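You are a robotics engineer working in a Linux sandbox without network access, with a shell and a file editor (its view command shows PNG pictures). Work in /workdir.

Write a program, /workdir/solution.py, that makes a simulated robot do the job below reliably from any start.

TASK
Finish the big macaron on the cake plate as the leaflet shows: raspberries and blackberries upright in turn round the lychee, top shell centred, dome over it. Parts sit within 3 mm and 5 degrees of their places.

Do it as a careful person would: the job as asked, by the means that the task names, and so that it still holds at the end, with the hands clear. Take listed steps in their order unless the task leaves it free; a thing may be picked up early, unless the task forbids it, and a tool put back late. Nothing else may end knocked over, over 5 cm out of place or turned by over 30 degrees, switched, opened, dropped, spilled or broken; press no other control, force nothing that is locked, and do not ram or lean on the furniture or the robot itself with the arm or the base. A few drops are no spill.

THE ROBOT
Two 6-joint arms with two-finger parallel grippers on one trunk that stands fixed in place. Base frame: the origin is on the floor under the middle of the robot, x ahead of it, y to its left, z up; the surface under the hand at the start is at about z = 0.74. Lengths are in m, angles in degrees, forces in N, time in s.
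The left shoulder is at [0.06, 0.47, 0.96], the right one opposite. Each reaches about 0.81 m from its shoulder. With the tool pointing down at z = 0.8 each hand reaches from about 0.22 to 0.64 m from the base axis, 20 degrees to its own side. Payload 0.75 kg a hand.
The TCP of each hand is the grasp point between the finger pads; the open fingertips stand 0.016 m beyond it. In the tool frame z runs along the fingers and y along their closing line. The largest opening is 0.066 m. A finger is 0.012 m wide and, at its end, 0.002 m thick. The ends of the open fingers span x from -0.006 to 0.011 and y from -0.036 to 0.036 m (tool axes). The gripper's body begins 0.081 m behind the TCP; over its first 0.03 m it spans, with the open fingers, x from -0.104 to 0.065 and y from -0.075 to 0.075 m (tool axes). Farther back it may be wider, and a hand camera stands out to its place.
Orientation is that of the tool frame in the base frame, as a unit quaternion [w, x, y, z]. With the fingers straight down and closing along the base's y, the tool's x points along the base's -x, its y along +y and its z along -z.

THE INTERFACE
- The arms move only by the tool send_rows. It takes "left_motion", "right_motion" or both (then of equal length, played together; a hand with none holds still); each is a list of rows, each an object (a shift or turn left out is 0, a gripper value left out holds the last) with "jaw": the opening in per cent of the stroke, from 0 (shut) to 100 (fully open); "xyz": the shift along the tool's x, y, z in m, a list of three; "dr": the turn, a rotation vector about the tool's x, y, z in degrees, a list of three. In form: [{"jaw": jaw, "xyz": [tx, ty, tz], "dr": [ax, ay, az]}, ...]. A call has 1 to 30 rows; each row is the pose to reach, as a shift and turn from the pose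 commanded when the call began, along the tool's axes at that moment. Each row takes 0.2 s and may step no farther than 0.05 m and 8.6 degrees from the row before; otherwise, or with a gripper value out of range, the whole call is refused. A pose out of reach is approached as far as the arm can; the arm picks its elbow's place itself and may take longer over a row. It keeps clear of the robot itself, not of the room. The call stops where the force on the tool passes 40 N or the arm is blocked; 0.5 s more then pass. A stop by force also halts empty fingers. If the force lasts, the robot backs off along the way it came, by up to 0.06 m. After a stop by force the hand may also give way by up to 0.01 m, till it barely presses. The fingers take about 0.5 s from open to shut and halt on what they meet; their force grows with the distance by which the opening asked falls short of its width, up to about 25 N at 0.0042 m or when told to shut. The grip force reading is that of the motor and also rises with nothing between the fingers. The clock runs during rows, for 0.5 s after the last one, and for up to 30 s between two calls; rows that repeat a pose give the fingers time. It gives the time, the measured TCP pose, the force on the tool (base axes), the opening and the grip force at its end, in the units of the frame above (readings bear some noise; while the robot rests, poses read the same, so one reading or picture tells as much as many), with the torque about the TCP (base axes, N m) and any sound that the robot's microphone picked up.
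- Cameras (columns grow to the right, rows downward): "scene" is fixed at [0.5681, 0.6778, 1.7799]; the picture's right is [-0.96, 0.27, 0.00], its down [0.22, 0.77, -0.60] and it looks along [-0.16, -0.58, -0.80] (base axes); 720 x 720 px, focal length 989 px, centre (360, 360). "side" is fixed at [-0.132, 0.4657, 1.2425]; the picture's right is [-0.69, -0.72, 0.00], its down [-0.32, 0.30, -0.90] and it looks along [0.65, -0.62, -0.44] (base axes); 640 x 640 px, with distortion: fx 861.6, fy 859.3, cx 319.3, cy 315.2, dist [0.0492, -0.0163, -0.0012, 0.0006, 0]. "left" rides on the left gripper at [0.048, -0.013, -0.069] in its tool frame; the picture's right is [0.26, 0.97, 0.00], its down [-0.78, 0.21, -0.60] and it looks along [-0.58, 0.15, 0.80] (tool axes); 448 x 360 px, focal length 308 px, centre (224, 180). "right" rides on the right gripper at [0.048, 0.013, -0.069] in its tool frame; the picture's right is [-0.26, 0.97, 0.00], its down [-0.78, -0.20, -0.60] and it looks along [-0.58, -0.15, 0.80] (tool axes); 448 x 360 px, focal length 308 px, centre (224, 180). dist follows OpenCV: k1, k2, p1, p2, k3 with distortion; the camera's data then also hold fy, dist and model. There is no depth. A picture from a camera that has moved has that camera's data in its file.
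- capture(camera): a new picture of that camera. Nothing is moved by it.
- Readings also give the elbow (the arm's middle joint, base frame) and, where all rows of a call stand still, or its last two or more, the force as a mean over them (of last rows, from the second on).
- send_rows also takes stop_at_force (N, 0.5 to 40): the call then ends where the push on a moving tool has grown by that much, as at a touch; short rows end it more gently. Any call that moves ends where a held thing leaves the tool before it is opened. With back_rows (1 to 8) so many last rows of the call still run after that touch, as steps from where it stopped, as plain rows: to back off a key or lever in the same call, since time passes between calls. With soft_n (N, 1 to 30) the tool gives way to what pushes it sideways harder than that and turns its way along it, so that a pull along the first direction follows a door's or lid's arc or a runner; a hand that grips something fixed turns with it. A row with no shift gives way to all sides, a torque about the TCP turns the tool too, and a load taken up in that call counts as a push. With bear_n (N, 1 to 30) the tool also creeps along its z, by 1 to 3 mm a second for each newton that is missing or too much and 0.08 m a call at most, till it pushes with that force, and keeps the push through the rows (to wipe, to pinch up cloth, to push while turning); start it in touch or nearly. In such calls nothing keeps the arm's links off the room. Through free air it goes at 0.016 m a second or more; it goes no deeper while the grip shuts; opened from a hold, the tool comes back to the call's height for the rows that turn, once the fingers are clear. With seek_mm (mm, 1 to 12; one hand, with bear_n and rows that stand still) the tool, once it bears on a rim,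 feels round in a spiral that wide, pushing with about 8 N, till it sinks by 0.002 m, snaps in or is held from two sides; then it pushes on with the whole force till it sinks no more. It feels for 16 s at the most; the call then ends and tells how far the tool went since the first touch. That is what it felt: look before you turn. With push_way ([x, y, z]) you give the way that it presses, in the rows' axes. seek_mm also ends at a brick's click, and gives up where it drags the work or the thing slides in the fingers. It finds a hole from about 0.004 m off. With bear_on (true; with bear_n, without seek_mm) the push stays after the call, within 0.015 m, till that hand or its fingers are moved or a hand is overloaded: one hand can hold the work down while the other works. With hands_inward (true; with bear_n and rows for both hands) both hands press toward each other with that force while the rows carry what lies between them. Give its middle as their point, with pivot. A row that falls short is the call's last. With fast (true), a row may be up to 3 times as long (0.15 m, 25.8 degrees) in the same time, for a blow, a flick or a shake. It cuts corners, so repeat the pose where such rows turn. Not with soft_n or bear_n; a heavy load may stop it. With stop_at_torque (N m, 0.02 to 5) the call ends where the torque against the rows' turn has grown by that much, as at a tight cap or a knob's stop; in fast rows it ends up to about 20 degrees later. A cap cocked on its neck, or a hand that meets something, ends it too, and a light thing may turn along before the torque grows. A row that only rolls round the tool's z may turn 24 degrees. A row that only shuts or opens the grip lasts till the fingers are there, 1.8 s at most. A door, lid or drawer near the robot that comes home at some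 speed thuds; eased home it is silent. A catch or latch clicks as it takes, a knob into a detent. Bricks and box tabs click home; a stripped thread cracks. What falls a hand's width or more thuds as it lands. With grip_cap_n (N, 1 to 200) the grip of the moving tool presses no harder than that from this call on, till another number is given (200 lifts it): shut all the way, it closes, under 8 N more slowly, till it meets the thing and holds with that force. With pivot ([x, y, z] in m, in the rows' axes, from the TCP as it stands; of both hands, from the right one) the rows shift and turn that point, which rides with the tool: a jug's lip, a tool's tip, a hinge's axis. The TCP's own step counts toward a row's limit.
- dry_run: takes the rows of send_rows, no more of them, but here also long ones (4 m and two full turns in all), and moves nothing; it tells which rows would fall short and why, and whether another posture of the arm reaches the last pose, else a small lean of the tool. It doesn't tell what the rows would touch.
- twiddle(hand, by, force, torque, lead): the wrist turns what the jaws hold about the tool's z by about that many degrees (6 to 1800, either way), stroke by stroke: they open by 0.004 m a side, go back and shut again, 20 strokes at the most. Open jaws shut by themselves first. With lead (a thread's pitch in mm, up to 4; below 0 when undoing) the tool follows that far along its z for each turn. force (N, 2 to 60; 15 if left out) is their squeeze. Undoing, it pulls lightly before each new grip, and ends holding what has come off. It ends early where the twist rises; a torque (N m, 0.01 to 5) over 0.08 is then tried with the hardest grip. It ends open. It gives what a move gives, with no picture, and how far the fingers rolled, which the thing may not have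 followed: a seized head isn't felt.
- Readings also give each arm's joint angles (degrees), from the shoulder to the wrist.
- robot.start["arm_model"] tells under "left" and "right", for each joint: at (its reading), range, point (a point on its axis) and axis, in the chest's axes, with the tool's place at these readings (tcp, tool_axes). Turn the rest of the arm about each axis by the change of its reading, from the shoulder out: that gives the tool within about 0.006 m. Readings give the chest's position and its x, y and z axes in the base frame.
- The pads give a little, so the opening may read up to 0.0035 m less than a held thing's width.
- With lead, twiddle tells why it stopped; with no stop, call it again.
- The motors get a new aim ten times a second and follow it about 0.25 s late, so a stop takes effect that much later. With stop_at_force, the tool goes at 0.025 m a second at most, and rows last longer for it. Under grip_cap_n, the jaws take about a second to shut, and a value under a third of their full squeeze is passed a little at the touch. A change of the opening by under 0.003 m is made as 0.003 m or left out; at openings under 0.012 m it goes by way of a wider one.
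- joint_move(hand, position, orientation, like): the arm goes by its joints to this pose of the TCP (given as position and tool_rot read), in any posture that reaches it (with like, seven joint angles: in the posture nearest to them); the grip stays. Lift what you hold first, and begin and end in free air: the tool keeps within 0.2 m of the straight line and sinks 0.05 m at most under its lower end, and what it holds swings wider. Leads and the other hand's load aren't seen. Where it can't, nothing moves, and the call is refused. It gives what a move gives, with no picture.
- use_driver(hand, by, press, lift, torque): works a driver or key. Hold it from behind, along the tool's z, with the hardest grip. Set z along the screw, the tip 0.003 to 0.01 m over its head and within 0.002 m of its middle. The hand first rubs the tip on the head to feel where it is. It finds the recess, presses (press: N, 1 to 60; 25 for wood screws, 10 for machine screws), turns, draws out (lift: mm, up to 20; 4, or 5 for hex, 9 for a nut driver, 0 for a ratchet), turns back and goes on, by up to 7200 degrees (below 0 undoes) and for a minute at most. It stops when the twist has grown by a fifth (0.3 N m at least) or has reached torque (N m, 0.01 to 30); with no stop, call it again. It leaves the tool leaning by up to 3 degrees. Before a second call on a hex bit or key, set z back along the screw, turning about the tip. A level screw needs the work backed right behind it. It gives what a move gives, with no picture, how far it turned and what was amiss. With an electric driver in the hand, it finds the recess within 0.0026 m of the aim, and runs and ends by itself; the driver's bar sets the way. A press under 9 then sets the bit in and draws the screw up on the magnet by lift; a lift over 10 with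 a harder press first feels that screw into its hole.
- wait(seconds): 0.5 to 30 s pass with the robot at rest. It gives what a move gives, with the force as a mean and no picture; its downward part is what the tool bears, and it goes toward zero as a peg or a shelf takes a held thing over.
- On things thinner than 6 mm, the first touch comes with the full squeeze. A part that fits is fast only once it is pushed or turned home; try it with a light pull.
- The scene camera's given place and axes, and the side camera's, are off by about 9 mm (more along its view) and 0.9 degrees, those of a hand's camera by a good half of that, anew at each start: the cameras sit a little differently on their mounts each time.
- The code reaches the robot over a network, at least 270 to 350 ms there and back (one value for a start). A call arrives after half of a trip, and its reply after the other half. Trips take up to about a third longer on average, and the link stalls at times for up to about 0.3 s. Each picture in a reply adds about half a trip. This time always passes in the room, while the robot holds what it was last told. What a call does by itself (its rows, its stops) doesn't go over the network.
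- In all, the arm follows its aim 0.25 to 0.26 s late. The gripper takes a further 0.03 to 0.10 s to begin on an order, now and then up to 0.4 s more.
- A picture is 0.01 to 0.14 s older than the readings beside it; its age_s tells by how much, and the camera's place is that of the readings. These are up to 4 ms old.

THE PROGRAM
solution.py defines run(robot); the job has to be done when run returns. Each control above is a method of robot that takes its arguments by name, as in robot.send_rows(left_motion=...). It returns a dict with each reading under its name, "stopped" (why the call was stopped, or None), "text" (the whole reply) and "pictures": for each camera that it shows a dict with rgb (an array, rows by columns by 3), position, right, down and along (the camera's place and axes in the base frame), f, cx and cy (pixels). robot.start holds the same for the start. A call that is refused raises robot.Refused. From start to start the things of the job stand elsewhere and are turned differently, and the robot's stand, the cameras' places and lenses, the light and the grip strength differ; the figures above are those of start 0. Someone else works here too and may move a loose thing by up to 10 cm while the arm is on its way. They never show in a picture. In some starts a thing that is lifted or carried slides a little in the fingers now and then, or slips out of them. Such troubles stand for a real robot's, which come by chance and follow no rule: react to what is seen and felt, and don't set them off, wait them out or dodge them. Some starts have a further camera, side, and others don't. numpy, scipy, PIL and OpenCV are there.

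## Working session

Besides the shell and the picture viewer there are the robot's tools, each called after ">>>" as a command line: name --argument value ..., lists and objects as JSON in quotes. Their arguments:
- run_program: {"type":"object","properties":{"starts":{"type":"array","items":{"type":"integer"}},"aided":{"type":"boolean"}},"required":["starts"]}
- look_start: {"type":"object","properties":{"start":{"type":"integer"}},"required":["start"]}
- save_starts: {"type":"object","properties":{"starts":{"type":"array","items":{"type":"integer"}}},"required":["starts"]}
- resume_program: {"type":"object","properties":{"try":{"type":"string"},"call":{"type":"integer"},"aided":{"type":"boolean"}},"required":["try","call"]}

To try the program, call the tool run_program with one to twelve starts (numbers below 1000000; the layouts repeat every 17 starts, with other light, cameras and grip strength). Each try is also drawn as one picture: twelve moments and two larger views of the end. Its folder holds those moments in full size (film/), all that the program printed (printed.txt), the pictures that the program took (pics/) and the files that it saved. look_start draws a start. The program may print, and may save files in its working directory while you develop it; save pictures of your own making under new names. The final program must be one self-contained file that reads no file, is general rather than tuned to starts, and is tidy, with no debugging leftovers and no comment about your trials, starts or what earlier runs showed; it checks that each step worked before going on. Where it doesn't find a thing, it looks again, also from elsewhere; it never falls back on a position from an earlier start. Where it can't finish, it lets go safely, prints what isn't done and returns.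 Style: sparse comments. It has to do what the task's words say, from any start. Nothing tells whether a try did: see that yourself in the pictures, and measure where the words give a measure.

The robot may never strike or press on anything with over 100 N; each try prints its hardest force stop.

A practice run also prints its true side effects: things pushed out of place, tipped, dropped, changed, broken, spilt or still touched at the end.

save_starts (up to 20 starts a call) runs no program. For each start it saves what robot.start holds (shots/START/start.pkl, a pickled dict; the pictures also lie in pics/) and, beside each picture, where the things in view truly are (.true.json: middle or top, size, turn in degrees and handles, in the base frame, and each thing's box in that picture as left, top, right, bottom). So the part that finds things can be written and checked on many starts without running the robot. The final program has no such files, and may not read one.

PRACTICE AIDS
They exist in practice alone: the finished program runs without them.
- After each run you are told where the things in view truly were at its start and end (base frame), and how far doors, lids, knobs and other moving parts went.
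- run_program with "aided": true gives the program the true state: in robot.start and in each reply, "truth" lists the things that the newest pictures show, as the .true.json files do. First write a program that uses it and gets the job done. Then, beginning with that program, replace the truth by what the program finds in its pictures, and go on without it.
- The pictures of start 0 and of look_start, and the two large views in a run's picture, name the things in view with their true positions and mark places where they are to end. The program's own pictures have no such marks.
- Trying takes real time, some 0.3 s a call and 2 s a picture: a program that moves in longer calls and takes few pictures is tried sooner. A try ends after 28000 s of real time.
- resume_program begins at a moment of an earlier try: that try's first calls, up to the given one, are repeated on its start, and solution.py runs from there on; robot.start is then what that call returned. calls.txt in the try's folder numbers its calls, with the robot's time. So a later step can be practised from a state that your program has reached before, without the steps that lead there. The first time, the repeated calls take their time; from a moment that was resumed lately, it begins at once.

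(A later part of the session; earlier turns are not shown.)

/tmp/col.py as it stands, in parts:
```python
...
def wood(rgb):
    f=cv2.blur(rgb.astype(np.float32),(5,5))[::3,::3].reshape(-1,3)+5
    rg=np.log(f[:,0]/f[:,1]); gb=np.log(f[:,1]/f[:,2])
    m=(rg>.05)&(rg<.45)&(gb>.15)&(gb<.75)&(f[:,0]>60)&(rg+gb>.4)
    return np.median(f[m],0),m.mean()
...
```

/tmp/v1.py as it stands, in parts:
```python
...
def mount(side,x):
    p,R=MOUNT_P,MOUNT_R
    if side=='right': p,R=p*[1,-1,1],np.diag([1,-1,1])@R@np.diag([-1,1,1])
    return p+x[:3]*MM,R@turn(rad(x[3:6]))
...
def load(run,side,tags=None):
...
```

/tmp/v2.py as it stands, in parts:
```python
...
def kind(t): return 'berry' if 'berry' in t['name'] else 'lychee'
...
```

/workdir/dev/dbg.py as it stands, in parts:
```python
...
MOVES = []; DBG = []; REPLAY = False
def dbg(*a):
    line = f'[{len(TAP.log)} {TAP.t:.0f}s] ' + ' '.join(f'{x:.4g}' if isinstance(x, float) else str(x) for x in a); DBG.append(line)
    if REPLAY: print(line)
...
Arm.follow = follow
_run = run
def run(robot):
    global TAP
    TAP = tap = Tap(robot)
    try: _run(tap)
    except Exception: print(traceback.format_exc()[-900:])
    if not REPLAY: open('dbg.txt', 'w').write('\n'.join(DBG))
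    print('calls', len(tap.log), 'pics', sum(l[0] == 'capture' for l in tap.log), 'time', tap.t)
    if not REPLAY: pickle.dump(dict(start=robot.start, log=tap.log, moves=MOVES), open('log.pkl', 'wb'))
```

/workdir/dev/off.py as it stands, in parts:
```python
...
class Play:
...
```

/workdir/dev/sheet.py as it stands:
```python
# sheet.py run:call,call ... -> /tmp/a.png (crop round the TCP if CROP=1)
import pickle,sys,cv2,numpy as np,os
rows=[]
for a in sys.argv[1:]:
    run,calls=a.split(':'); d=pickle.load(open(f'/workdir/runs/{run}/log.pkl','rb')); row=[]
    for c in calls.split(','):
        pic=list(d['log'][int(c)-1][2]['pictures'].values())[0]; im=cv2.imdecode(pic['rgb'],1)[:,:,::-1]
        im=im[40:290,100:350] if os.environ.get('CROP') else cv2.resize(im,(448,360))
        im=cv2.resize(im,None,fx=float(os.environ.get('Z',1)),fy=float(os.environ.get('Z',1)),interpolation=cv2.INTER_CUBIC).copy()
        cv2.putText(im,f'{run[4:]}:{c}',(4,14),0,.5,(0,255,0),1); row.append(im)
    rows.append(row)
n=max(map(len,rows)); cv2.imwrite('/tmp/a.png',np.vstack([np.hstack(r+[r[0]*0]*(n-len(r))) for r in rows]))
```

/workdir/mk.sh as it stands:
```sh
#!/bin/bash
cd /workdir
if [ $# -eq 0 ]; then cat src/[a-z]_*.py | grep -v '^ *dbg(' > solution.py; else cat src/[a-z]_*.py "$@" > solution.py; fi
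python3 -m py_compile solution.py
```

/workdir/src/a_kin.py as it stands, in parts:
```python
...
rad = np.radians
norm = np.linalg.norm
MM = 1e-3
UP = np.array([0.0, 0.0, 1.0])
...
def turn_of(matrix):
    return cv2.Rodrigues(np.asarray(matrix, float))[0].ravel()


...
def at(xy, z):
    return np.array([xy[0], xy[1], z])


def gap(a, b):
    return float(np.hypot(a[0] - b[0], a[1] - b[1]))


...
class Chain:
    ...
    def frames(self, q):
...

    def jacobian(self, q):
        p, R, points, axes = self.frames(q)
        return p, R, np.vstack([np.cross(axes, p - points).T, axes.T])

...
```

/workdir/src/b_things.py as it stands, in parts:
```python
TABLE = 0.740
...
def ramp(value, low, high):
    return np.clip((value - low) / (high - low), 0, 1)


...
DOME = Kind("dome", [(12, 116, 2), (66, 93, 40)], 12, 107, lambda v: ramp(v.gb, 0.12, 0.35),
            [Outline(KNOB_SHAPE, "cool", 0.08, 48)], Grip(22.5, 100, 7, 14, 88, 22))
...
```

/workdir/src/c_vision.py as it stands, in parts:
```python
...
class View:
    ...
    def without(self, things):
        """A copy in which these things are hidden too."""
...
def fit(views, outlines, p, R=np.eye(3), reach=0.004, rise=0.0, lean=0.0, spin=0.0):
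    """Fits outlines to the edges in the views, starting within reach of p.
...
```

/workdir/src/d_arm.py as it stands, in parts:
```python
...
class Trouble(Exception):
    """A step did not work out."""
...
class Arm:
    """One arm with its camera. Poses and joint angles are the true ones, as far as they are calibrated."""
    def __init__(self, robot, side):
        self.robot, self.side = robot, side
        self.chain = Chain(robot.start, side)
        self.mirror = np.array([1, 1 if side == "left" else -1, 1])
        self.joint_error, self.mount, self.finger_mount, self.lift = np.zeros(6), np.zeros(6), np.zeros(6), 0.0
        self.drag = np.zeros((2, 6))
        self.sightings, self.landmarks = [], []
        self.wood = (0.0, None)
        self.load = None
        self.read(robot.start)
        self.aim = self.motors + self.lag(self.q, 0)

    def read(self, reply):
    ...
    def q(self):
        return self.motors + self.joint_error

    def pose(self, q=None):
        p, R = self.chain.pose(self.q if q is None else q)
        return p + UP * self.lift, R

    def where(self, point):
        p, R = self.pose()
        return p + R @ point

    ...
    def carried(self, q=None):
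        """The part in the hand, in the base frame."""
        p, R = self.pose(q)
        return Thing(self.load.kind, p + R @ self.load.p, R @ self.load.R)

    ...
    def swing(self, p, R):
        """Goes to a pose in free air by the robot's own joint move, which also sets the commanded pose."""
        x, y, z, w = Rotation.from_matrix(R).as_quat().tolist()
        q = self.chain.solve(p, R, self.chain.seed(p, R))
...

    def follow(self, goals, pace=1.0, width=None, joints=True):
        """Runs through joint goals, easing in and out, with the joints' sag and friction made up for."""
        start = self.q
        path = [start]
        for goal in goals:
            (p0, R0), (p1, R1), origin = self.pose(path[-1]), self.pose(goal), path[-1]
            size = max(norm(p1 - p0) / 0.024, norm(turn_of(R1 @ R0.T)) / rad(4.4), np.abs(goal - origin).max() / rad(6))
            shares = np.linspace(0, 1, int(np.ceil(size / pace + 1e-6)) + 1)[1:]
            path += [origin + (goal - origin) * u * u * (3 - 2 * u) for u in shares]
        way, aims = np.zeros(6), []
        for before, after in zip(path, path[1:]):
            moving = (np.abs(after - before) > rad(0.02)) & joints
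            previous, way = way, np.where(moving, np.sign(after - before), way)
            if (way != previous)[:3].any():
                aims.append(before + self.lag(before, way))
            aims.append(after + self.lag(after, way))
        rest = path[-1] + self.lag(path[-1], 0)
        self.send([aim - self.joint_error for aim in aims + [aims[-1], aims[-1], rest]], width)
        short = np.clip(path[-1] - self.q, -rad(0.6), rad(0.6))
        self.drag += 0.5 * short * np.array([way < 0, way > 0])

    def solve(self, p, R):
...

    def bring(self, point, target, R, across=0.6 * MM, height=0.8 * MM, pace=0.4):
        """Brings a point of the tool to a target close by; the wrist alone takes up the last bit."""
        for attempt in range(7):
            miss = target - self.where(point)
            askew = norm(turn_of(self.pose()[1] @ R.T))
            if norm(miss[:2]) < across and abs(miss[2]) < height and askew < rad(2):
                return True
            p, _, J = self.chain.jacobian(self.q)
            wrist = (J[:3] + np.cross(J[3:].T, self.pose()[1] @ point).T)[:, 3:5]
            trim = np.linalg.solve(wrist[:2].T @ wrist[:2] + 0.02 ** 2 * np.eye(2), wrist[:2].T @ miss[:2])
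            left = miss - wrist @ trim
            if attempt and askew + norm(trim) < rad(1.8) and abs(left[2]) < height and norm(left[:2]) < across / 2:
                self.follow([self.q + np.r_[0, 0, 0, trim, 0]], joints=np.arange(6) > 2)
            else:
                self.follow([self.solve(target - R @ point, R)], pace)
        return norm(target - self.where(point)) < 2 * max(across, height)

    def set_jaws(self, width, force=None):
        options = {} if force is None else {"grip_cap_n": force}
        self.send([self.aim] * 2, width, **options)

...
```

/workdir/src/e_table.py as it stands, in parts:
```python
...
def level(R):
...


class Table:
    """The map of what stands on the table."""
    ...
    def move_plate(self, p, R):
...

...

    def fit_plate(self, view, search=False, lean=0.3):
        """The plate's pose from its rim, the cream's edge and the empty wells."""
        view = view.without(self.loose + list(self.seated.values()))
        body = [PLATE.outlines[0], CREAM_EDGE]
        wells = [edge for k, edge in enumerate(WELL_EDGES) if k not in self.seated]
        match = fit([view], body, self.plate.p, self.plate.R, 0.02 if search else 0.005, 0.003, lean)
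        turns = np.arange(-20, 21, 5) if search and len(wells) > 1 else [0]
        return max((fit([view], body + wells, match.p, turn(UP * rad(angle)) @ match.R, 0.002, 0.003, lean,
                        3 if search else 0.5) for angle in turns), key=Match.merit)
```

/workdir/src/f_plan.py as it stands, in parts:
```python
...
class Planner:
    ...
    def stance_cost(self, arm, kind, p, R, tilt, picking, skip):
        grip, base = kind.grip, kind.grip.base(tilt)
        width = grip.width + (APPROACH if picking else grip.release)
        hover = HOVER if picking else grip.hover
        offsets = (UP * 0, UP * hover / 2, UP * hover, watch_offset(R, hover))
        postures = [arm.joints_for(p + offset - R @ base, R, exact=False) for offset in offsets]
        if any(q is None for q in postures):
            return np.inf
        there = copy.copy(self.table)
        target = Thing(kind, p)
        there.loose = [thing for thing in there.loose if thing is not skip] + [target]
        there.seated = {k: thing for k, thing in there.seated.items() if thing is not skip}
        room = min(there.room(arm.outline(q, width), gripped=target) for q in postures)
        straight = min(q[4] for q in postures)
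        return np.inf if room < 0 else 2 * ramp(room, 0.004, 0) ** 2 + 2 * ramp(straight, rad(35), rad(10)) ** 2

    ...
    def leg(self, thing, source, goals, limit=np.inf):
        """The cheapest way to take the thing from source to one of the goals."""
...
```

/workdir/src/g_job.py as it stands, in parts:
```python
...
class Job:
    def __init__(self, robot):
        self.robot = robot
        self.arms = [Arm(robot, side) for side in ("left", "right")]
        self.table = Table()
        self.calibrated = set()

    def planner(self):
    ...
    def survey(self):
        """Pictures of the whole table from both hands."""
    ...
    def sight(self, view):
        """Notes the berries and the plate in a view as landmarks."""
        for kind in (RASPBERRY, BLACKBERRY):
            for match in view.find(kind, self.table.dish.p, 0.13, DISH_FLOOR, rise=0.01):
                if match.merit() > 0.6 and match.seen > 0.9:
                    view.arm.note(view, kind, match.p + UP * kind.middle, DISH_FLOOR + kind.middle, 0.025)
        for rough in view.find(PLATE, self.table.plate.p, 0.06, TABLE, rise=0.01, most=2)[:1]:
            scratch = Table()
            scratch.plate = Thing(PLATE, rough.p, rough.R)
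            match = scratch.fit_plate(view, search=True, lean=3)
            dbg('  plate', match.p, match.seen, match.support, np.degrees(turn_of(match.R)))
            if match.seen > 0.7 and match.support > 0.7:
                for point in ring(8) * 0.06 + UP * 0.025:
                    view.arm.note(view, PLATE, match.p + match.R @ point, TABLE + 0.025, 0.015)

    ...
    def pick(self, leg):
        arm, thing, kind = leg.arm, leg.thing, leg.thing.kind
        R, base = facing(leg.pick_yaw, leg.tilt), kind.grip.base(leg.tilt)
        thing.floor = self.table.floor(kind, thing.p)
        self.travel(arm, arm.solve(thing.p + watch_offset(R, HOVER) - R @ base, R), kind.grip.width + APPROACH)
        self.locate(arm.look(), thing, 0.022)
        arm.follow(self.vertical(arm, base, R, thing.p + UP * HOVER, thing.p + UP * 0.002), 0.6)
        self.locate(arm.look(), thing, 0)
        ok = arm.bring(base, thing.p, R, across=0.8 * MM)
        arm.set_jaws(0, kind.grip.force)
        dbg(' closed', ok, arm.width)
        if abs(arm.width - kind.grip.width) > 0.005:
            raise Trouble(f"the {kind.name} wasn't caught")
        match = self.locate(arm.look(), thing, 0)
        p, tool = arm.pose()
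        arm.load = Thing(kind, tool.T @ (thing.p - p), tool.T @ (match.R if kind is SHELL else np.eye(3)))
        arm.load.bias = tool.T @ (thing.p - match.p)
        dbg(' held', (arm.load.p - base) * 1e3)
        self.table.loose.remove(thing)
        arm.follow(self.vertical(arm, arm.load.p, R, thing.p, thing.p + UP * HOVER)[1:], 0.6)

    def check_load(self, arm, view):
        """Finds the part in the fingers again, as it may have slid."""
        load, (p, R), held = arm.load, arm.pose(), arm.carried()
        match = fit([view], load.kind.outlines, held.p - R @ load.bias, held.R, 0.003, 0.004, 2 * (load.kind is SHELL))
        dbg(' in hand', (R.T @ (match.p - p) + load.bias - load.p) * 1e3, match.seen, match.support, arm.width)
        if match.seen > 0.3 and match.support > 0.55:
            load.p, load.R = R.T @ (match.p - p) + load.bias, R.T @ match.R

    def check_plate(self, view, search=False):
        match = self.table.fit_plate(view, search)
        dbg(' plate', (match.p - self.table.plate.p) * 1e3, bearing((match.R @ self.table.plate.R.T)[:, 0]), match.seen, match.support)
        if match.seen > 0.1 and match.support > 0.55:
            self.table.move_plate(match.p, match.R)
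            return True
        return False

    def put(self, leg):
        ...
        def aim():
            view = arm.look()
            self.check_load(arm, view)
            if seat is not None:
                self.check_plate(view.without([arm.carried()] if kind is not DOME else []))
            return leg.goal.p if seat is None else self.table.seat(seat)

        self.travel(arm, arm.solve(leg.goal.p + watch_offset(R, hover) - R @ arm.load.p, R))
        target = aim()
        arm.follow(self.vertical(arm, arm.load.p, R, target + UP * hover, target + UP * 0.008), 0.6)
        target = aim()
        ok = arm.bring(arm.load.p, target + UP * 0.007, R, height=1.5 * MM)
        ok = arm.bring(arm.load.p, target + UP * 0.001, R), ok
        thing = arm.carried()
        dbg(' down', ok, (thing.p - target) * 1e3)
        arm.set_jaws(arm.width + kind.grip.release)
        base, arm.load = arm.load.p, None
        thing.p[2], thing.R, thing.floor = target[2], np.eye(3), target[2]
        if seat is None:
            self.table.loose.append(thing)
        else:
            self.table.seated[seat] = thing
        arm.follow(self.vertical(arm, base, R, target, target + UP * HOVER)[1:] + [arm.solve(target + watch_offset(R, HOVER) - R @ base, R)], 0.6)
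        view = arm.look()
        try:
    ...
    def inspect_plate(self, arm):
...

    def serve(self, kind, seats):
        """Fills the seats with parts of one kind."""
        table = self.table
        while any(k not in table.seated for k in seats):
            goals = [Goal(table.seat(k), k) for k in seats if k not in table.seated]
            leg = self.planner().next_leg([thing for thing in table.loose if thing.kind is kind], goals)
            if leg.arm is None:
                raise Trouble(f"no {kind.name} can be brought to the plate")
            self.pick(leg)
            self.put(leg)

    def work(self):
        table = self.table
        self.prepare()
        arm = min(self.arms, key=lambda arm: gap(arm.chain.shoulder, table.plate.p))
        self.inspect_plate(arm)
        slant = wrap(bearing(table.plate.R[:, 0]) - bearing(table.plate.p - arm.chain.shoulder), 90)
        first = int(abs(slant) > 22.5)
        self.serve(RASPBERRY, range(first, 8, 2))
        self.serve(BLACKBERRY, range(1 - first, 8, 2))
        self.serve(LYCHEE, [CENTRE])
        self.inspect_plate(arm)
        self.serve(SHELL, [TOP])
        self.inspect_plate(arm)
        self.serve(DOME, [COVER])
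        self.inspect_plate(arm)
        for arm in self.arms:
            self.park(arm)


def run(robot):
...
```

View /workdir/start0/pics/000_scene.png

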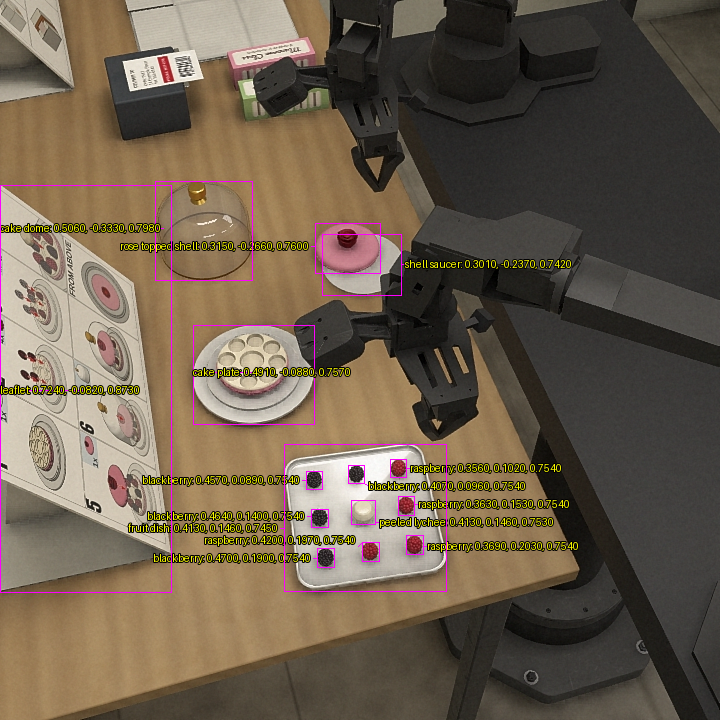

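```bash
cd /workdir && ls runs runs/009_start1 | head -60 && cat runs/009_start1/dbg.txt | sed -n 20,140p | cut -c1-190
```

```text
runs:
002_start3
003_start0
004_start0
004_start10
004_start4
005_start0
005_start13
005_start15
006_start0
006_start4
007_start1
007_start12
007_start16
007_start3
007_start6
007_start8
008_start1
008_start12
008_start13
008_start16
008_start2
008_start3
008_start6
008_start8
009_start1
009_start10
009_start4
010_start1
011_start1

runs/009_start1:
calls.txt
dbg.txt
film
film.png
log.pkl
pics
printed.txt
solution.py
[48 108s]   plate [ 0.464  -0.0323  0.7385] 0.9828 0.7778 [ 0.2916 -0.4643  0.6605]
[48 108s] cal left 45 16 0.2388 [-0.0001 -0.0333 -0.3678 -2.728  -0.306   2.1417] -0.9992
[48 108s] align [  0.       0.     -26.6016   1.7204 -29.4593   5.0735] [np.float64(1.3557922187632496), np.float64(-1.8572187834479412)]
[48 108s] leaflet 0.40882415 (array([ 0.6694, -0.1603,  0.74  ]), -6.000000000000001)
[48 108s] map [('top ', [285, -62, 742]), ('dome', [528, -305, 740]), ('rasp', [402, 207, 744]), ('rasp', [402, 106, 744]), ('rasp', [402, 158, 744]), ('rasp', [453, 207, 744]), ('blac', [50
[51 132s]  plate [-2.0848 -0.6389 -0.0102] -0.7259 0.9368 0.9325
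[51 132s] plan 0.5527 ('left', 'raspberry', array([0.4024, 0.2072, 0.744 ]), 'tilt', 6, 'yaw', -37, -53, 'seat', 3, array([ 0.4267, -0.0204,  0.7701]))
[54 143s]  locate raspberry [-0.3789  0.2634  0.0952] dz 0.2776 1 0.9792 0.9993
[56 146s]  locate raspberry [-0.0154  0.1742 -0.0056] dz 0.1801 1 0.8958 0.9879
[58 151s]  closed True 0.0174
[59 151s]  locate raspberry [ 1.0916 -1.0041 -0.8491] dz -1.558 0.7708 0.9189 0.9828
[59 151s]  held [0.0839 0.0699 1.4937]
[62 158s]  in hand [-0.0688  0.0226  0.1021] 0.7708 0.9189 0.0174
[62 158s]  plate [ 2.2523  2.6041 -3.7122] 0.03714 0.5029 0.9486
[64 161s]  in hand [ 1.3835  0.0415 -2.3059] 0.7292 0.7714 0.0174
[64 161s]  plate [ 0.6281 -0.8466  2.4511] 0.03325 0.3908 0.8309
[77 186s]  down (True, np.True_) [-0.0194  0.0873  1.037 ]
[80 190s]  locate raspberry [-2.5003  2.1925  5.2335] dz 12.27 1 0.9792 1
[80 190s]  placed [-0.0194  0.0873  0.    ]
[80 190s] TRUTH rasp 1.8 t0 z770
[80 190s] plan 1.498 ('left', 'raspberry', array([0.4022, 0.1061, 0.744 ]), 'tilt', 17, 'yaw', -47, -50, 'seat', 1, array([ 0.4745, -0.0192,  0.769 ]))
[82 195s]  locate raspberry [ 0.6337 -0.3465 -0.0852] dz -0.2216 1 1 0.9983
[84 198s]  locate raspberry [0.1861 0.2629 0.0902] dz 0.00886 1 1 0.9844
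[92 213s]  closed True 0.0176
[93 213s]  locate raspberry [ 0.8615 -0.7413 -0.8944] dz -1.597 0.7917 0.9211 0.9706
[93 213s]  held [1.0548 0.1019 1.4058]
[96 219s]  in hand [-0.0642  0.0588  0.1614] 0.8125 0.9231 0.0176
[96 219s]  plate [-0.0107 -0.2938  0.613 ] -0.07512 0.4756 0.8846
[98 223s]  in hand [-0.1342 -0.0379  0.2137] 0.7917 0.9474 0.0176
[98 223s]  plate [-0.2301  0.4155 -0.4852] -0.005353 0.3902 0.8672
[106 238s]  down (True, True) [-0.2249  0.4665  0.3539]
[109 242s]  locate raspberry [-0.9597  0.9498  0.4932] dz 1.192 1 0.7292 0.9913
[109 242s]  placed [-1.1845  1.4163  0.4932]
[109 242s] TRUTH rasp 1.8 t0 z770; rasp 1.5 t0 z770
[109 242s] plan 1.877 ('left', 'raspberry', array([0.4533, 0.2075, 0.744 ]), 'tilt', 17, 'yaw', -28, -55, 'seat', 5, array([ 0.4285, -0.0639,  0.7687]))
[111 247s]  locate raspberry [ 0.2596 -0.045   0.226 ] dz 0.5615 1 0.9792 1
[113 250s]  locate raspberry [-0.3969 -0.028   0.3099] dz 0.9053 1 0.9167 0.9894
[119 261s]  closed True 0.0176
[120 261s]  locate raspberry [ 0.2198 -0.8762 -0.4531] dz 0.1463 0.75 0.8611 0.9047
[120 261s]  held [ 0.3246 -0.0427  1.0801]
[123 269s]  in hand [-0.4564  0.1203  0.7859] 0.75 0.8889 0.0176
[123 269s]  plate [ 0.4649 -0.1028 -0.0796] -0.1122 0.4773 0.8912
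[125 272s]  in hand [ 3.3294 -0.4684 -4.6308] 0.7292 0.7714 0.0176
[125 272s]  plate [-0.2089  0.2953  0.2695] 0.1756 0.3442 0.7547
[133 289s]  down (True, np.False_) [ 0.3565 -0.2489  1.4567]
[136 293s]  locate raspberry [-1.5765  0.9905  4.1977] dz 10.07 1 0.8542 0.9994
[136 293s]  placed [-1.22    0.7416  4.1977]
[136 293s] TRUTH rasp 1.6 t0 z770; rasp 1.6 t0 z770; rasp 1.6 t0 z770
[136 293s] plan 3.715 ('left', 'raspberry', array([0.4022, 0.1578, 0.744 ]), 'tilt', 26, 'yaw', -6, -52, 'seat', 7, array([ 0.474 , -0.0643,  0.7691]))
[138 299s]  locate raspberry [ 0.3987 -1.0041  0.1022] dz 0.2168 1 0.9792 0.9871
[140 302s]  locate raspberry [-0.8458  0.0117 -0.1069] dz -0.007305 1 0.875 0.975
[146 314s]  closed True 0.0176
[147 314s]  locate raspberry [ 1.7245 -0.1022 -0.673 ] dz -1.066 0.7917 0.7368 0.9801
[147 314s]  held [-0.2026  0.0922  2.1525]
[150 322s]  in hand [-0.0671  0.0593  0.1439] 0.8125 0.9231 0.0176
[150 322s]  plate [ 0.8155 -1.6938 -0.4896] 0.6327 0.3438 0.8081
[152 326s]  in hand [-0.9305  0.0248  1.1323] 0.7917 0.6579 0.0176
[152 326s]  plate [-0.3583  0.2522  0.4505] 0.04539 0.25 0.6806
[158 337s]  down (True, True) [-0.0791 -0.4371  1.6299]
[161 341s]  locate raspberry [ 0.2756  0.8767 -0.0268] dz -0.06284 1 0.7292 0.9944
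[161 341s]  placed [ 0.1964  0.4397 -0.0268]
[161 341s] TRUTH rasp 1.6 t0 z770; rasp 1.1 t0 z770; rasp 1.6 t0 z770; rasp 1.6 t0 z770
[161 341s] plan 1.242 ('left', 'blackberry', array([0.5044, 0.2078, 0.744 ]), 'tilt', 12, 'yaw', -31, -73, 'seat', 4, array([ 0.42  , -0.0428,  0.7688]))
[163 347s]  locate blackberry [-0.1857 -0.0551  0.0176] dz 0.04806 1 0.9792 0.9726
[165 350s]  locate blackberry [ 0.3671 -0.2189  0.0495] dz 0.1257 1 0.9375 0.9989
[166 353s]  closed True 0.0184
[167 353s]  locate blackberry [ 0.4187 -0.7066 -0.4716] dz -0.7743 0.7917 0.8684 0.9997
[167 353s]  held [-0.132   0.0302  1.7895]
[170 360s]  in hand [ 0.2939 -0.1191 -0.3143] 0.7917 0.8684 0.0184
[170 360s]  plate [ 0.2297 -0.1758 -0.2754] -0.06327 0.5 0.8955
[172 364s]  in hand [-0.199   0.0272  0.56  ] 0.7917 0.7632 0.0184
[172 364s]  plate [-0.0664  0.1664  0.176 ] 0.03037 0.4515 0.8099
[186 390s]  down (np.False_, np.True_) [-0.6752  0.9565 -1.1951]
[189 394s]  locate blackberry [-0.3619  1.2168  0.8428] dz 2.302 1 0.5833 0.9755
[189 394s]  placed [-1.037   2.1733  0.8428]
[189 394s] TRUTH rasp 1.1 t0 z770; rasp 1.1 t0 z770; blac 1.8 t0 z770; rasp 1.6 t0 z770; rasp 1.6 t0 z770
[189 394s] plan 1.35 ('left', 'blackberry', array([0.5047, 0.1568, 0.744 ]), 'tilt', 12, 'yaw', -35, -15, 'seat', 2, array([ 0.4522, -0.0108,  0.7691]))
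[191 399s]  locate blackberry [ 0.0468 -0.3268  0.0582] dz 0.1591 1 0.9792 0.9998
[193 402s]  locate blackberry [-0.1101  0.279  -0.1183] dz -0.1135 1 0.9792 0.9953
[198 413s]  closed True 0.0178
[199 413s]  locate blackberry [ 0.1836 -0.6185 -0.2452] dz -0.5764 0.75 0.8611 0.999
[199 413s]  held [-0.0618 -0.1115  1.0715]
[202 419s]  in hand [ 0.3574 -0.2116 -0.593 ] 0.7292 0.8571 0.0178
[202 419s]  plate [-0.1682 -0.0978 -0.3789] 0.004155 0.3871 0.875
[204 423s]  in hand [-0.2043  0.5834  0.8536] 0.7708 0.7568 0.0178
[204 423s]  plate [-0.0392  0.474   0.293 ] 0.02868 0.3065 0.8289
[214 441s]  down (np.False_, True) [ 0.4362 -0.1713  2.7211]
[217 445s]  locate blackberry [-4.4689  0.4123  1.688 ] dz 4.363 0.9167 0.6364 0.9811
[217 445s]  placed [-4.0327  0.241   1.688 ]
[217 445s] TRUTH rasp 1.1 t0 z770; rasp 1.1 t0 z770; blac 1.8 t0 z770; rasp 1.6 t0 z770; blac 0.6 t0 z770; rasp 1.6 t0 z770
[217 445s] plan 2.374 ('left', 'blackberry', array([0.504, 0.105, 0.744]), 'tilt', 22, 'yaw', -39, -74, 'seat', 0, array([ 0.4842, -0.0424,  0.769 ]))
[219 450s]  locate blackberry [ 1.1455  0.7513 -0.0025] dz -0.005984 1 0.9375 1
[221 453s]  locate blackberry [-0.2646 -0.0008 -0.0385] dz -0.07046 1 0.9375 0.9976
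[226 463s]  closed True 0.018
[227 463s]  locate blackberry [ 0.6449 -0.5291 -0.5857] dz -1.03 0.7917 0.8421 1
[227 463s]  held [-1.0404  0.0746  0.8553]
[230 470s]  in hand [ 0.4479 -0.128  -0.6622] 0.7708 0.8919 0.018
[230 470s]  plate [ 0.2479 -0.3784  0.0467] 0.02614 0.364 0.8313
[232 473s]  in hand [-0.7679  0.2028  1.0928] 0.7917 0.8421 0.018
[232 473s]  plate [-1.3162  1.1178 -3.454 ] 0.01467 0.2675 0.8361
[246 500s]  down (np.False_, np.True_) [1.3089 0.6521 2.02  ]
[249 504s]  locate blackberry [ 0.4719 -0.7495  1.5603] dz 3.409 0.8958 0.814 0.9833
[249 504s]  placed [ 1.7808 -0.0974  1.5603]
[249 504s] TRUTH rasp 1.4 t0 z770; rasp 1.0 t0 z770; blac 1.5 t0 z770; rasp 1.0 t0 z770; blac 0.1 t0 z770; rasp 1.0 t0 z770; blac 1.3 t0 z770
[249 504s] plan 3.869 ('left', 'blackberry', array([0.4544, 0.1054, 0.744 ]), 'tilt', 26, 'yaw', -19, -24, 'seat', 6, array([ 0.4512, -0.0736,  0.7654]))
[251 510s]  locate blackberry [-0.2859  0.215  -0.1039] dz -0.2167 1 0.9792 0.9988
[253 513s]  locate blackberry [-0.2318  0.5025 -0.0638] dz -0.2489 1 0.8958 0.9984
[259 525s]  closed True 0.018
[260 525s]  locate blackberry [ 0.9546 -0.7678 -0.3675] dz -0.829 0.8542 0.7317 1
[260 525s]  held [-0.241   0.1356  1.1318]
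[263 532s]  in hand [ 0.0266 -0.1158 -0.0947] 0.8333 0.8 0.018
[263 532s]  plate [0.685  0.2216 3.3499] 0.4959 0.2837 0.7458
[265 535s]  in hand [-2.2106  0.321   3.176 ] 0.9167 0.5909 0.018
[265 535s]  plate [ 0.5227 -0.1914  3.275 ] 0.5273 0.2356 0.6939
[277 557s]  down (np.False_, True) [-0.5129  0.9496 -1.8992]
[280 562s]  locate blackberry [ 1.2698 -2.8483 -0.3839] dz -0.873 0.7292 0.7143 0.9941
[280 562s]  placed [ 0.7569 -1.8987 -0.3839]
[280 562s] TRUTH rasp 1.4 t0 z770; blac 4.1 t63 z766; rasp 1.0 t0 z770; blac 1.5 t0 z770; rasp 1.0 t0 z770; blac 0.1 t0 z770; rasp 1.3 t0 z770; blac 1.3 t0 z770
[280 562s] plan 1.695 ('left', 'lychee', array([0.4537, 0.1565, 0.744 ]), 'tilt', 17, 'yaw', -39, -83, 'seat', 8, array([ 0.4521, -0.0417,  0.772 ]))
[282 567s]  locate lychee [ 0.2784 -0.0363  0.3145] dz 0.7038 1 0.8958 0.9949
[284 570s]  locate lychee [-0.2977  0.5944 -0.3876] dz -0.1197 1 0.8125 0.9937
```

```bash
cd /workdir && python3 dev/sheet.py 009_start1:251,253,260 009_start1:263,265,280 009_start1:282,284,291 2>&1 | tail -2; sed -n 250,300p runs/009_start1/calls.txt | cut -c1-150; sed -n 140,175p runs/009_start1/dbg.txt | cut -c1-190
```

```text
        ~~~~~~~~~~~~~~~~~~~~~~~~~~~~~~~~~~~~~~~~~~~~~~~~^^^
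IndexError: list index out of range
250 509.7 s send_rows
251 510.0 s capture
252 512.9 s send_rows
253 513.2 s capture
254 515.2 s send_rows
255 517.1 s send_rows
256 519.0 s send_rows
257 520.6 s send_rows
258 522.3 s send_rows
259 524.7 s send_rows
260 525.1 s capture
261 527.3 s send_rows
262 531.8 s send_rows
263 532.2 s capture
264 535.2 s send_rows
265 535.6 s capture
266 537.6 s send_rows
267 539.5 s send_rows
268 541.4 s send_rows
269 543.2 s send_rows
270 545.1 s send_rows
271 546.9 s send_rows
272 548.8 s send_rows
273 550.5 s send_rows
274 552.1 s send_rows
275 554.0 s send_rows
276 555.6 s send_rows
277 557.3 s send_rows
278 558.7 s send_rows
279 562.0 s send_rows
280 562.4 s capture
281 567.4 s send_rows
282 567.7 s capture
283 570.5 s send_rows
284 570.8 s capture
285 572.9 s send_rows
286 574.7 s send_rows
287 576.4 s send_rows
288 579.0 s send_rows
289 579.4 s capture
290 581.6 s send_rows
291 586.8 s send_rows
292 587.1 s capture
293 590.0 s send_rows
294 590.3 s capture
295 592.4 s send_rows
296 594.0 s send_rows
297 595.9 s send_rows
298 597.8 s send_rows
299 599.6 s send_rows
300 601.5 s send_rows
[284 570s]  locate lychee [-0.2977  0.5944 -0.3876] dz -0.1197 1 0.8125 0.9937
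[288 579s]  closed True 0.0248
[289 579s]  locate lychee [-0.2208 -1.3166  0.099 ] dz 0.04166 0.75 0.8611 0.9532
[289 579s]  held [-0.1698 -0.4409  0.8992]
[292 587s]  in hand [0.1214 0.5463 0.9442] 0.75 0.3611 0.0248
[292 587s]  plate [-0.7409 -0.1894 -3.2968] 0.02244 0.2979 0.8929
[294 590s]  in hand [ 2.7339 -0.2442 -5.5782] 0.7083 0.5 0.0248
[294 590s]  plate [ 0.0895 -0.1984 -0.2657] 0.03947 0.2713 0.8431
[303 607s]  down (np.False_, True) [ 0.6796 -1.1631  5.5856]
[306 611s]  locate lychee [-0.7725  0.7489  4.3355] dz 8.579 1 0.3958 0.9984
[306 611s]  placed [ 0.6796 -1.1631  0.    ]
[306 611s] TRUTH rasp 1.4 t0 z770; blac 4.1 t63 z766; rasp 1.0 t0 z770; blac 1.5 t0 z770; rasp 1.0 t0 z770; blac 0.1 t0 z770; rasp 1.3 t0 z770; blac 1.3 t0 z770; peel 2.2 t0 z770
[309 623s]  plate [-1.5977 -0.2757  1.5121] 0.965 0.7063 0.9204
[309 623s] plan 0.2532 ('right', 'top shell', array([ 0.2846, -0.0618,  0.7422]), 'tilt', 0, 'yaw', 61, 48, 'seat', 9, array([ 0.4501, -0.0425,  0.791 ]))
[311 626s]  locate top shell [-0.3055  0.72   -0.7678] dz 1.455 0.7411 0.8313 1
[313 629s]  locate top shell [-0.0042 -0.0285  0.0698] dz 1.525 0.7232 0.8025 1
[316 636s]  closed True 0.0244
[317 636s]  locate top shell [ 1.8323  0.2538 -1.565 ] dz -0.04013 0.6161 0.8261 1
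[317 636s]  held [-0.8305 -0.7603  1.2368]
[320 643s]  in hand [-0.2272 -0.0607  0.4582] 0.625 0.7857 0.0244
[320 643s]  plate [-0.2706  0.0015  0.2686] 0.02095 0.1437 1
[322 645s]  in hand [-0.2373  0.0642 -0.2276] 0.625 0.8 0.0244
[322 645s]  plate [ 0.4703  0.1204 -0.0943] -0.009694 0.1938 0.9677
[330 661s]  down (np.True_, True) [-0.556   0.2222  1.5147]
[333 664s]  locate top shell [-0.3804 -0.2432  1.2363] dz 1.236 0.7321 0.8415 1
[333 664s]  placed [-0.9364 -0.021   1.2363]
[333 664s] TRUTH rasp 1.4 t0 z770; blac 4.1 t63 z766; rasp 1.0 t0 z770; blac 1.5 t0 z770; rasp 1.0 t0 z770; blac 0.1 t0 z770; rasp 1.3 t0 z770; blac 1.3 t0 z770; peel 2.2 t0 z770; rose 1.0 t
[335 668s]  plate [-0.1203 -0.2215  0.0024] -0.3813 0.4688 0.9867
[335 668s] plan 0.1246 ('right', 'dome', array([ 0.5281, -0.3045,  0.74  ]), 'tilt', 6, 'yaw', 19, 48, 'seat', 10, array([ 0.4502, -0.0423,  0.7502]))
[337 674s]  locate dome [0.681  0.2608 0.2777] dz 0.7999 1 1 0.9829
[339 677s]  locate dome [-0.1996  0.272  -0.0733] dz 0.4305 1 0.9792 0.9971
[347 691s]  closed False 0.023
[348 691s]  locate dome [-0.0792 -0.0068 -0.1541] dz 0.1019 0.75 0.9722 0.9965
[348 691s]  held [-1.8611 -0.4245  0.0041]
[351 699s]  in hand [ 0.1091  0.0749 -0.3469] 0.75 0.9444 0.023
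[351 699s]  plate [-0.3618  0.1069  0.4366] -0.000766 0.2625 0.9286
```

```bash
cd /workdir && python3 dev/sheet.py 009_start1:251,253,260 009_start1:263,265,280 009_start1:289,292,294 && echo ok
```

```text
ok
```

View /tmp/a.png

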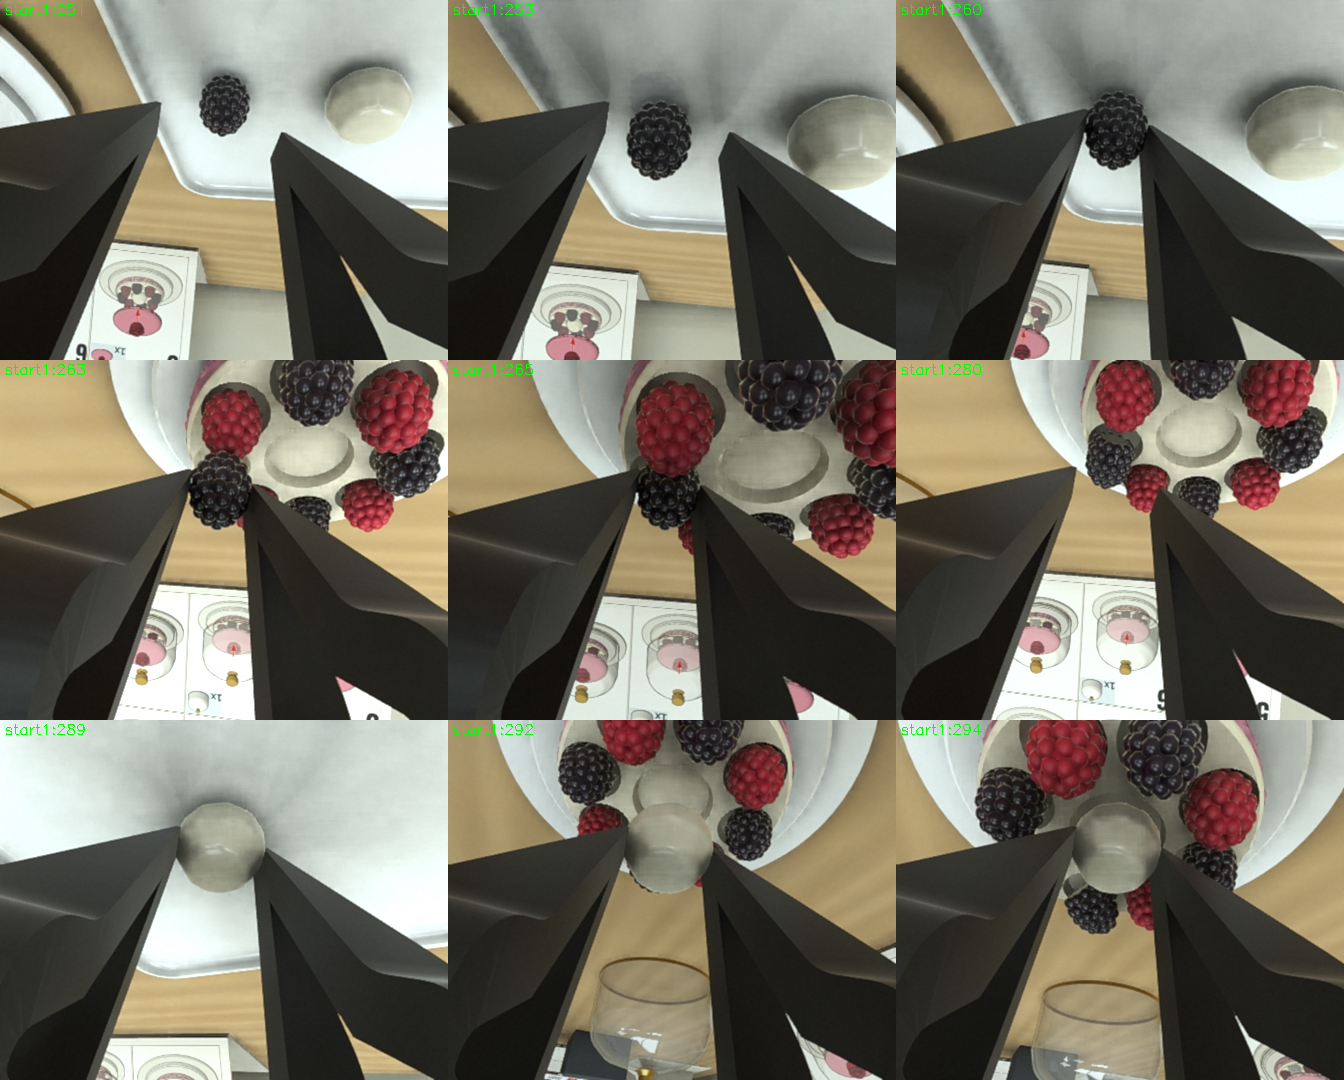

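```bash
cd /workdir && python3 - <<'EOF'
import re
def sub(path, a, b, n=1):
    s=open(path).read(); assert s.count(a)>=1,(path,a); open(path,'w').write(s.replace(a,b) if n==0 else s.replace(a,b,n))
# arm: bring with a height window, lower drag gain
s=open('src/d_arm.py').read()
i=s.index('    def bring('); j=s.index('    def set_jaws(')
s=s[:i]+'''    def bring(self, point, target, R, across, height):
        """Brings a point of the tool to a target close by; the wrist alone takes up the last bit."""
        for attempt in range(9):
            miss = target - self.where(point)
            askew = norm(turn_of(self.pose()[1] @ R.T))
            slack = 1 + 0.1 * attempt
            if norm(miss[:2]) < across * slack and abs(miss[2]) < height * slack and askew < rad(2.5):
                return
            J = self.chain.jacobian(self.q)[2]
            wrist = (J[:3] + np.cross(J[3:].T, self.pose()[1] @ point).T)[:, 3:5]
            trim = np.linalg.solve(wrist[:2].T @ wrist[:2] + 0.02 ** 2 * np.eye(2), wrist[:2].T @ miss[:2])
            left = miss - wrist @ trim
            if askew + norm(trim) < rad(2.3) and abs(left[2]) < height * slack and norm(left[:2]) < across / 2:
                self.follow([self.q + np.r_[0, 0, 0, trim, 0]], joints=np.arange(6) > 2)
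            else:
                self.follow([self.solve(target - R @ point, R)], 0.4)
        raise Trouble(f"the {self.side} hand doesn't get to its place")

'''+s[j:]
s=s.replace("self.drag += 0.5 * short","self.drag += 0.25 * short")
s=s.replace("        self.load = None\n        self.read(robot.start)","        self.load, self.parked = None, False\n        self.read(robot.start)")
open('src/d_arm.py','w').write(s)
sub('src/e_table.py',"match = fit([view], body, self.plate.p, self.plate.R, 0.02 if search else 0.005, 0.003, lean)",
 "match = fit([view], body, self.plate.p, self.plate.R, 0.02 if search else 0.005, rise / 10, lean)")
sub('src/e_table.py',"def fit_plate(self, view, search=False, lean=0.3):","def fit_plate(self, view, search=False, rise=0.0003, lean=0.1):")
sub('src/e_table.py',"0.002, 0.003, lean,","0.002, rise, lean,")
sub('src/e_table.py',"rise / 10, lean)","rise, lean)")
sub('src/f_plan.py',"""        straight = min(q[4] for q in postures)
        return np.inf if room < 0 else 2 * ramp(room, 0.004, 0) ** 2 + 2 * ramp(straight, rad(35), rad(10)) ** 2""",
"""        wrist, elbow = min(q[4] for q in postures), arm.chain.bend(postures[0])
        return np.inf if room < 0 else (2 * ramp(room, 0.004, 0) ** 2 + 2 * ramp(wrist, rad(35), rad(10)) ** 2
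                                        + (1.5 if picking else 3) * ramp(elbow, rad(65), rad(25)) ** 2)""")
sub('src/a_kin.py',"    def jacobian(self, q):","""    def bend(self, q):
        \"\"\"The angle between upper arm and forearm; a stretched arm comes to rest less exactly.\"\"\"
        points = self.frames(q)[2]
        upper, fore = points[2] - points[1], points[4] - points[2]
        return np.arccos(upper @ fore / norm(upper) / norm(fore))

    def jacobian(self, q):""")
EOF
python3 - <<'EOF'
exec(open('/workdir/dev/off.py').read())
P=Play('009_start1'); a=Arm(P,'left')
for m in P.d['moves'][40:200:20]: print(np.degrees(m['q'][2]).round(1), np.degrees(a.chain.bend(m['q'])).round(1))
print([l[2]['text'] for l in P.log if l[0]=='send_rows'][100])
print(P.start['truth'][0])
EOF
```

```text
32.5 21.2
42.5 31.3
33.8 22.6
42.7 31.5
36.7 25.5
39.2 28.0
34.5 23.3
36.5 25.3
time_s: 311.0
left_position: [0.4, 0.1678, 0.7676]
left_tool_rot: [0.209, 0.024, 0.978, -0.007]
left_contact_force: [-1.1, 0.5, 0.4]
left_torque: [-0.08, 0.0, -0.02]
left_grip_width: 0.0366
left_grip_force: 0.1
left_joint angles: [49.0, 31.5, 0.0, 110.1, -40.5, 26.8, 80.9]
left_elbow: [0.196, 0.3131, 1.1851]
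right_position: [0.3384, -0.4494, 1.0017]
right_tool_rot: [0.016, -0.068, 0.997, -0.03]
right_contact_force: [-0.5, -0.2, 0.0]
right_torque: [-0.01, -0.01, 0.02]
right_grip_width: 0.066
right_grip_force: 0.0
right_joint angles: [6.8, -15.0, 0.0, 117.3, -3.7, 76.0, -0.3]
right_elbow: [0.04, -0.472, 1.265]
left joints allow a turn about the tool's z of: [250.0, -90.0]
chest position: [-0.0001, 0.0001, 0.9597]
chest axes: [[1.0, 0.0, 0.0], [0.0, 1.0, 0.0], [0.0, 0.0, 1.0]]
{'name': 'cake plate', 'centre': [0.452, -0.041, 0.757], 'size': [0.156, 0.156, 0.035], 'yaw': -90.0, 'tilt': 0, 'foot_top_z': [0.74, 0.775]}
```

```bash
cd /workdir && python3 - <<'EOF'
def sub(path, a, b, n=1):
    s=open(path).read(); assert s.count(a)>=1,(path,a); open(path,'w').write(s.replace(a,b) if n==0 else s.replace(a,b,n))
s=open('src/a_kin.py').read(); i=s.index('    def bend('); j=s.index('    def jacobian('); open('src/a_kin.py','w').write(s[:i]+s[j:])
sub('src/f_plan.py',"arm.chain.bend(postures[0])","postures[0][2]")
sub('src/g_job.py',"        self.calibrated = set()\n","")
sub('src/g_job.py',"scratch.fit_plate(view, search=True, lean=3)","scratch.fit_plate(view, search=True, rise=0.003, lean=3)")
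sub('src/g_job.py',"        ok = arm.bring(base, thing.p, R, across=0.8 * MM)\n","        arm.bring(base, thing.p + UP * 0.3 * MM, R, 1.0 * MM, 1.2 * MM)\n")
sub('src/g_job.py',"dbg(' closed', ok, arm.width)","dbg(' closed', arm.width)")
sub('src/g_job.py',"        if match.seen > 0.3 and match.support > 0.55:\n            load.p","        if match.seen > 0.3 and match.support > 0.55 and load.kind.radius > 0.02:\n            load.p")
sub('src/g_job.py',"            self.table.move_plate(match.p, match.R)","            self.table.move_plate(at(match.p, TABLE), level(match.R))")
sub('src/g_job.py',"""        ok = arm.bring(arm.load.p, target + UP * 0.007, R, height=1.5 * MM)
        ok = arm.bring(arm.load.p, target + UP * 0.001, R), ok
        thing = arm.carried()
        dbg(' down', ok, (thing.p - target) * 1e3)
        arm.set_jaws(arm.width + kind.grip.release)
""","""        arm.bring(arm.load.p, target + UP * 1.5 * MM, R, 0.7 * MM, 1.5 * MM)
        thing = arm.carried()
        dbg(' down', (thing.p - target) * 1e3, arm.look() and '')
        arm.set_jaws(arm.width + kind.grip.release)
        dbg(' open', arm.look() and '')
""")
sub('src/g_job.py',"""                self.check_plate(view.without([arm.carried()] if kind is not DOME else []))
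""","""                view = view.without([arm.carried()] if kind is not DOME else [])
                if not self.check_plate(view):
                    raise Trouble("the plate isn't where it was")
""")
sub('src/g_job.py',"""            self.pick(leg)
            self.put(leg)
""","""            try:
                self.pick(leg)
                self.put(leg)
            except Trouble as trouble:
                dbg('TROUBLE', trouble)
                self.failures += 1
                if self.failures > 3:
                    raise
                self.recover(leg)

    def recover(self, leg):
        arm = leg.arm
        arm.look()
        if arm.load and arm.width > arm.load.kind.grip.width - 0.006:
            raise Trouble("holding")
        arm.load = None
        p, R = arm.pose()
        arm.follow([arm.solve(p + UP * 0.03, R)], 0.6)
        arm.swing(*arm.chain.pose(arm.motors))
        self.read(self.survey())
        self.inspect_plate(min(self.arms, key=lambda arm: gap(arm.chain.shoulder, self.table.plate.p)))
""")
sub('src/g_job.py',"        self.table = Table()\n","        self.table = Table()\n        self.failures = 0\n")
s=open('dev/dbg.py').read()
s=s.replace("_run = run","""SNAPS = []
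def snap_thing(t): return t and (t.kind and t.kind.name, t.p.copy(), t.R.copy())
_look = Arm.look
def look(self):
    import sys
    v = _look(self); T = JOB.table; f = sys._getframe(1)
    SNAPS.append(dict(n=len(TAP.log), side=self.side, tag=f.f_code.co_name, p=v.p.copy(), R=v.R.copy(), wood=self.wood[1], motors=self.motors.copy(), width=self.width,
                      je=self.joint_error.copy(), mount=self.mount.copy(), lift=self.lift, tool=self.pose(), load=snap_thing(self.load), bias=getattr(self.load, 'bias', None),
                      plate=snap_thing(T.plate), dish=snap_thing(T.dish), loose=[snap_thing(t) for t in T.loose], seated={k: snap_thing(t) for k, t in T.seated.items()}))
    return v
Arm.look = look
_init = Job.__init__
def init(self, robot):
    global JOB
    JOB = self; _init(self, robot)
Job.__init__ = init
_run = run""").replace("moves=MOVES)","moves=MOVES, snaps=SNAPS)")
s=s.replace("traceback.format_exc()[-900:]","traceback.format_exc()[-300:]")
s=s.replace("    print('calls'","    print('|'.join(l for l in DBG if 'TROUBLE' in l)[:600])\n    print('calls'")
open('dev/dbg.py','w').write(s)
EOF
./mk.sh dev/dbg.py
```

```text
(no output)
```

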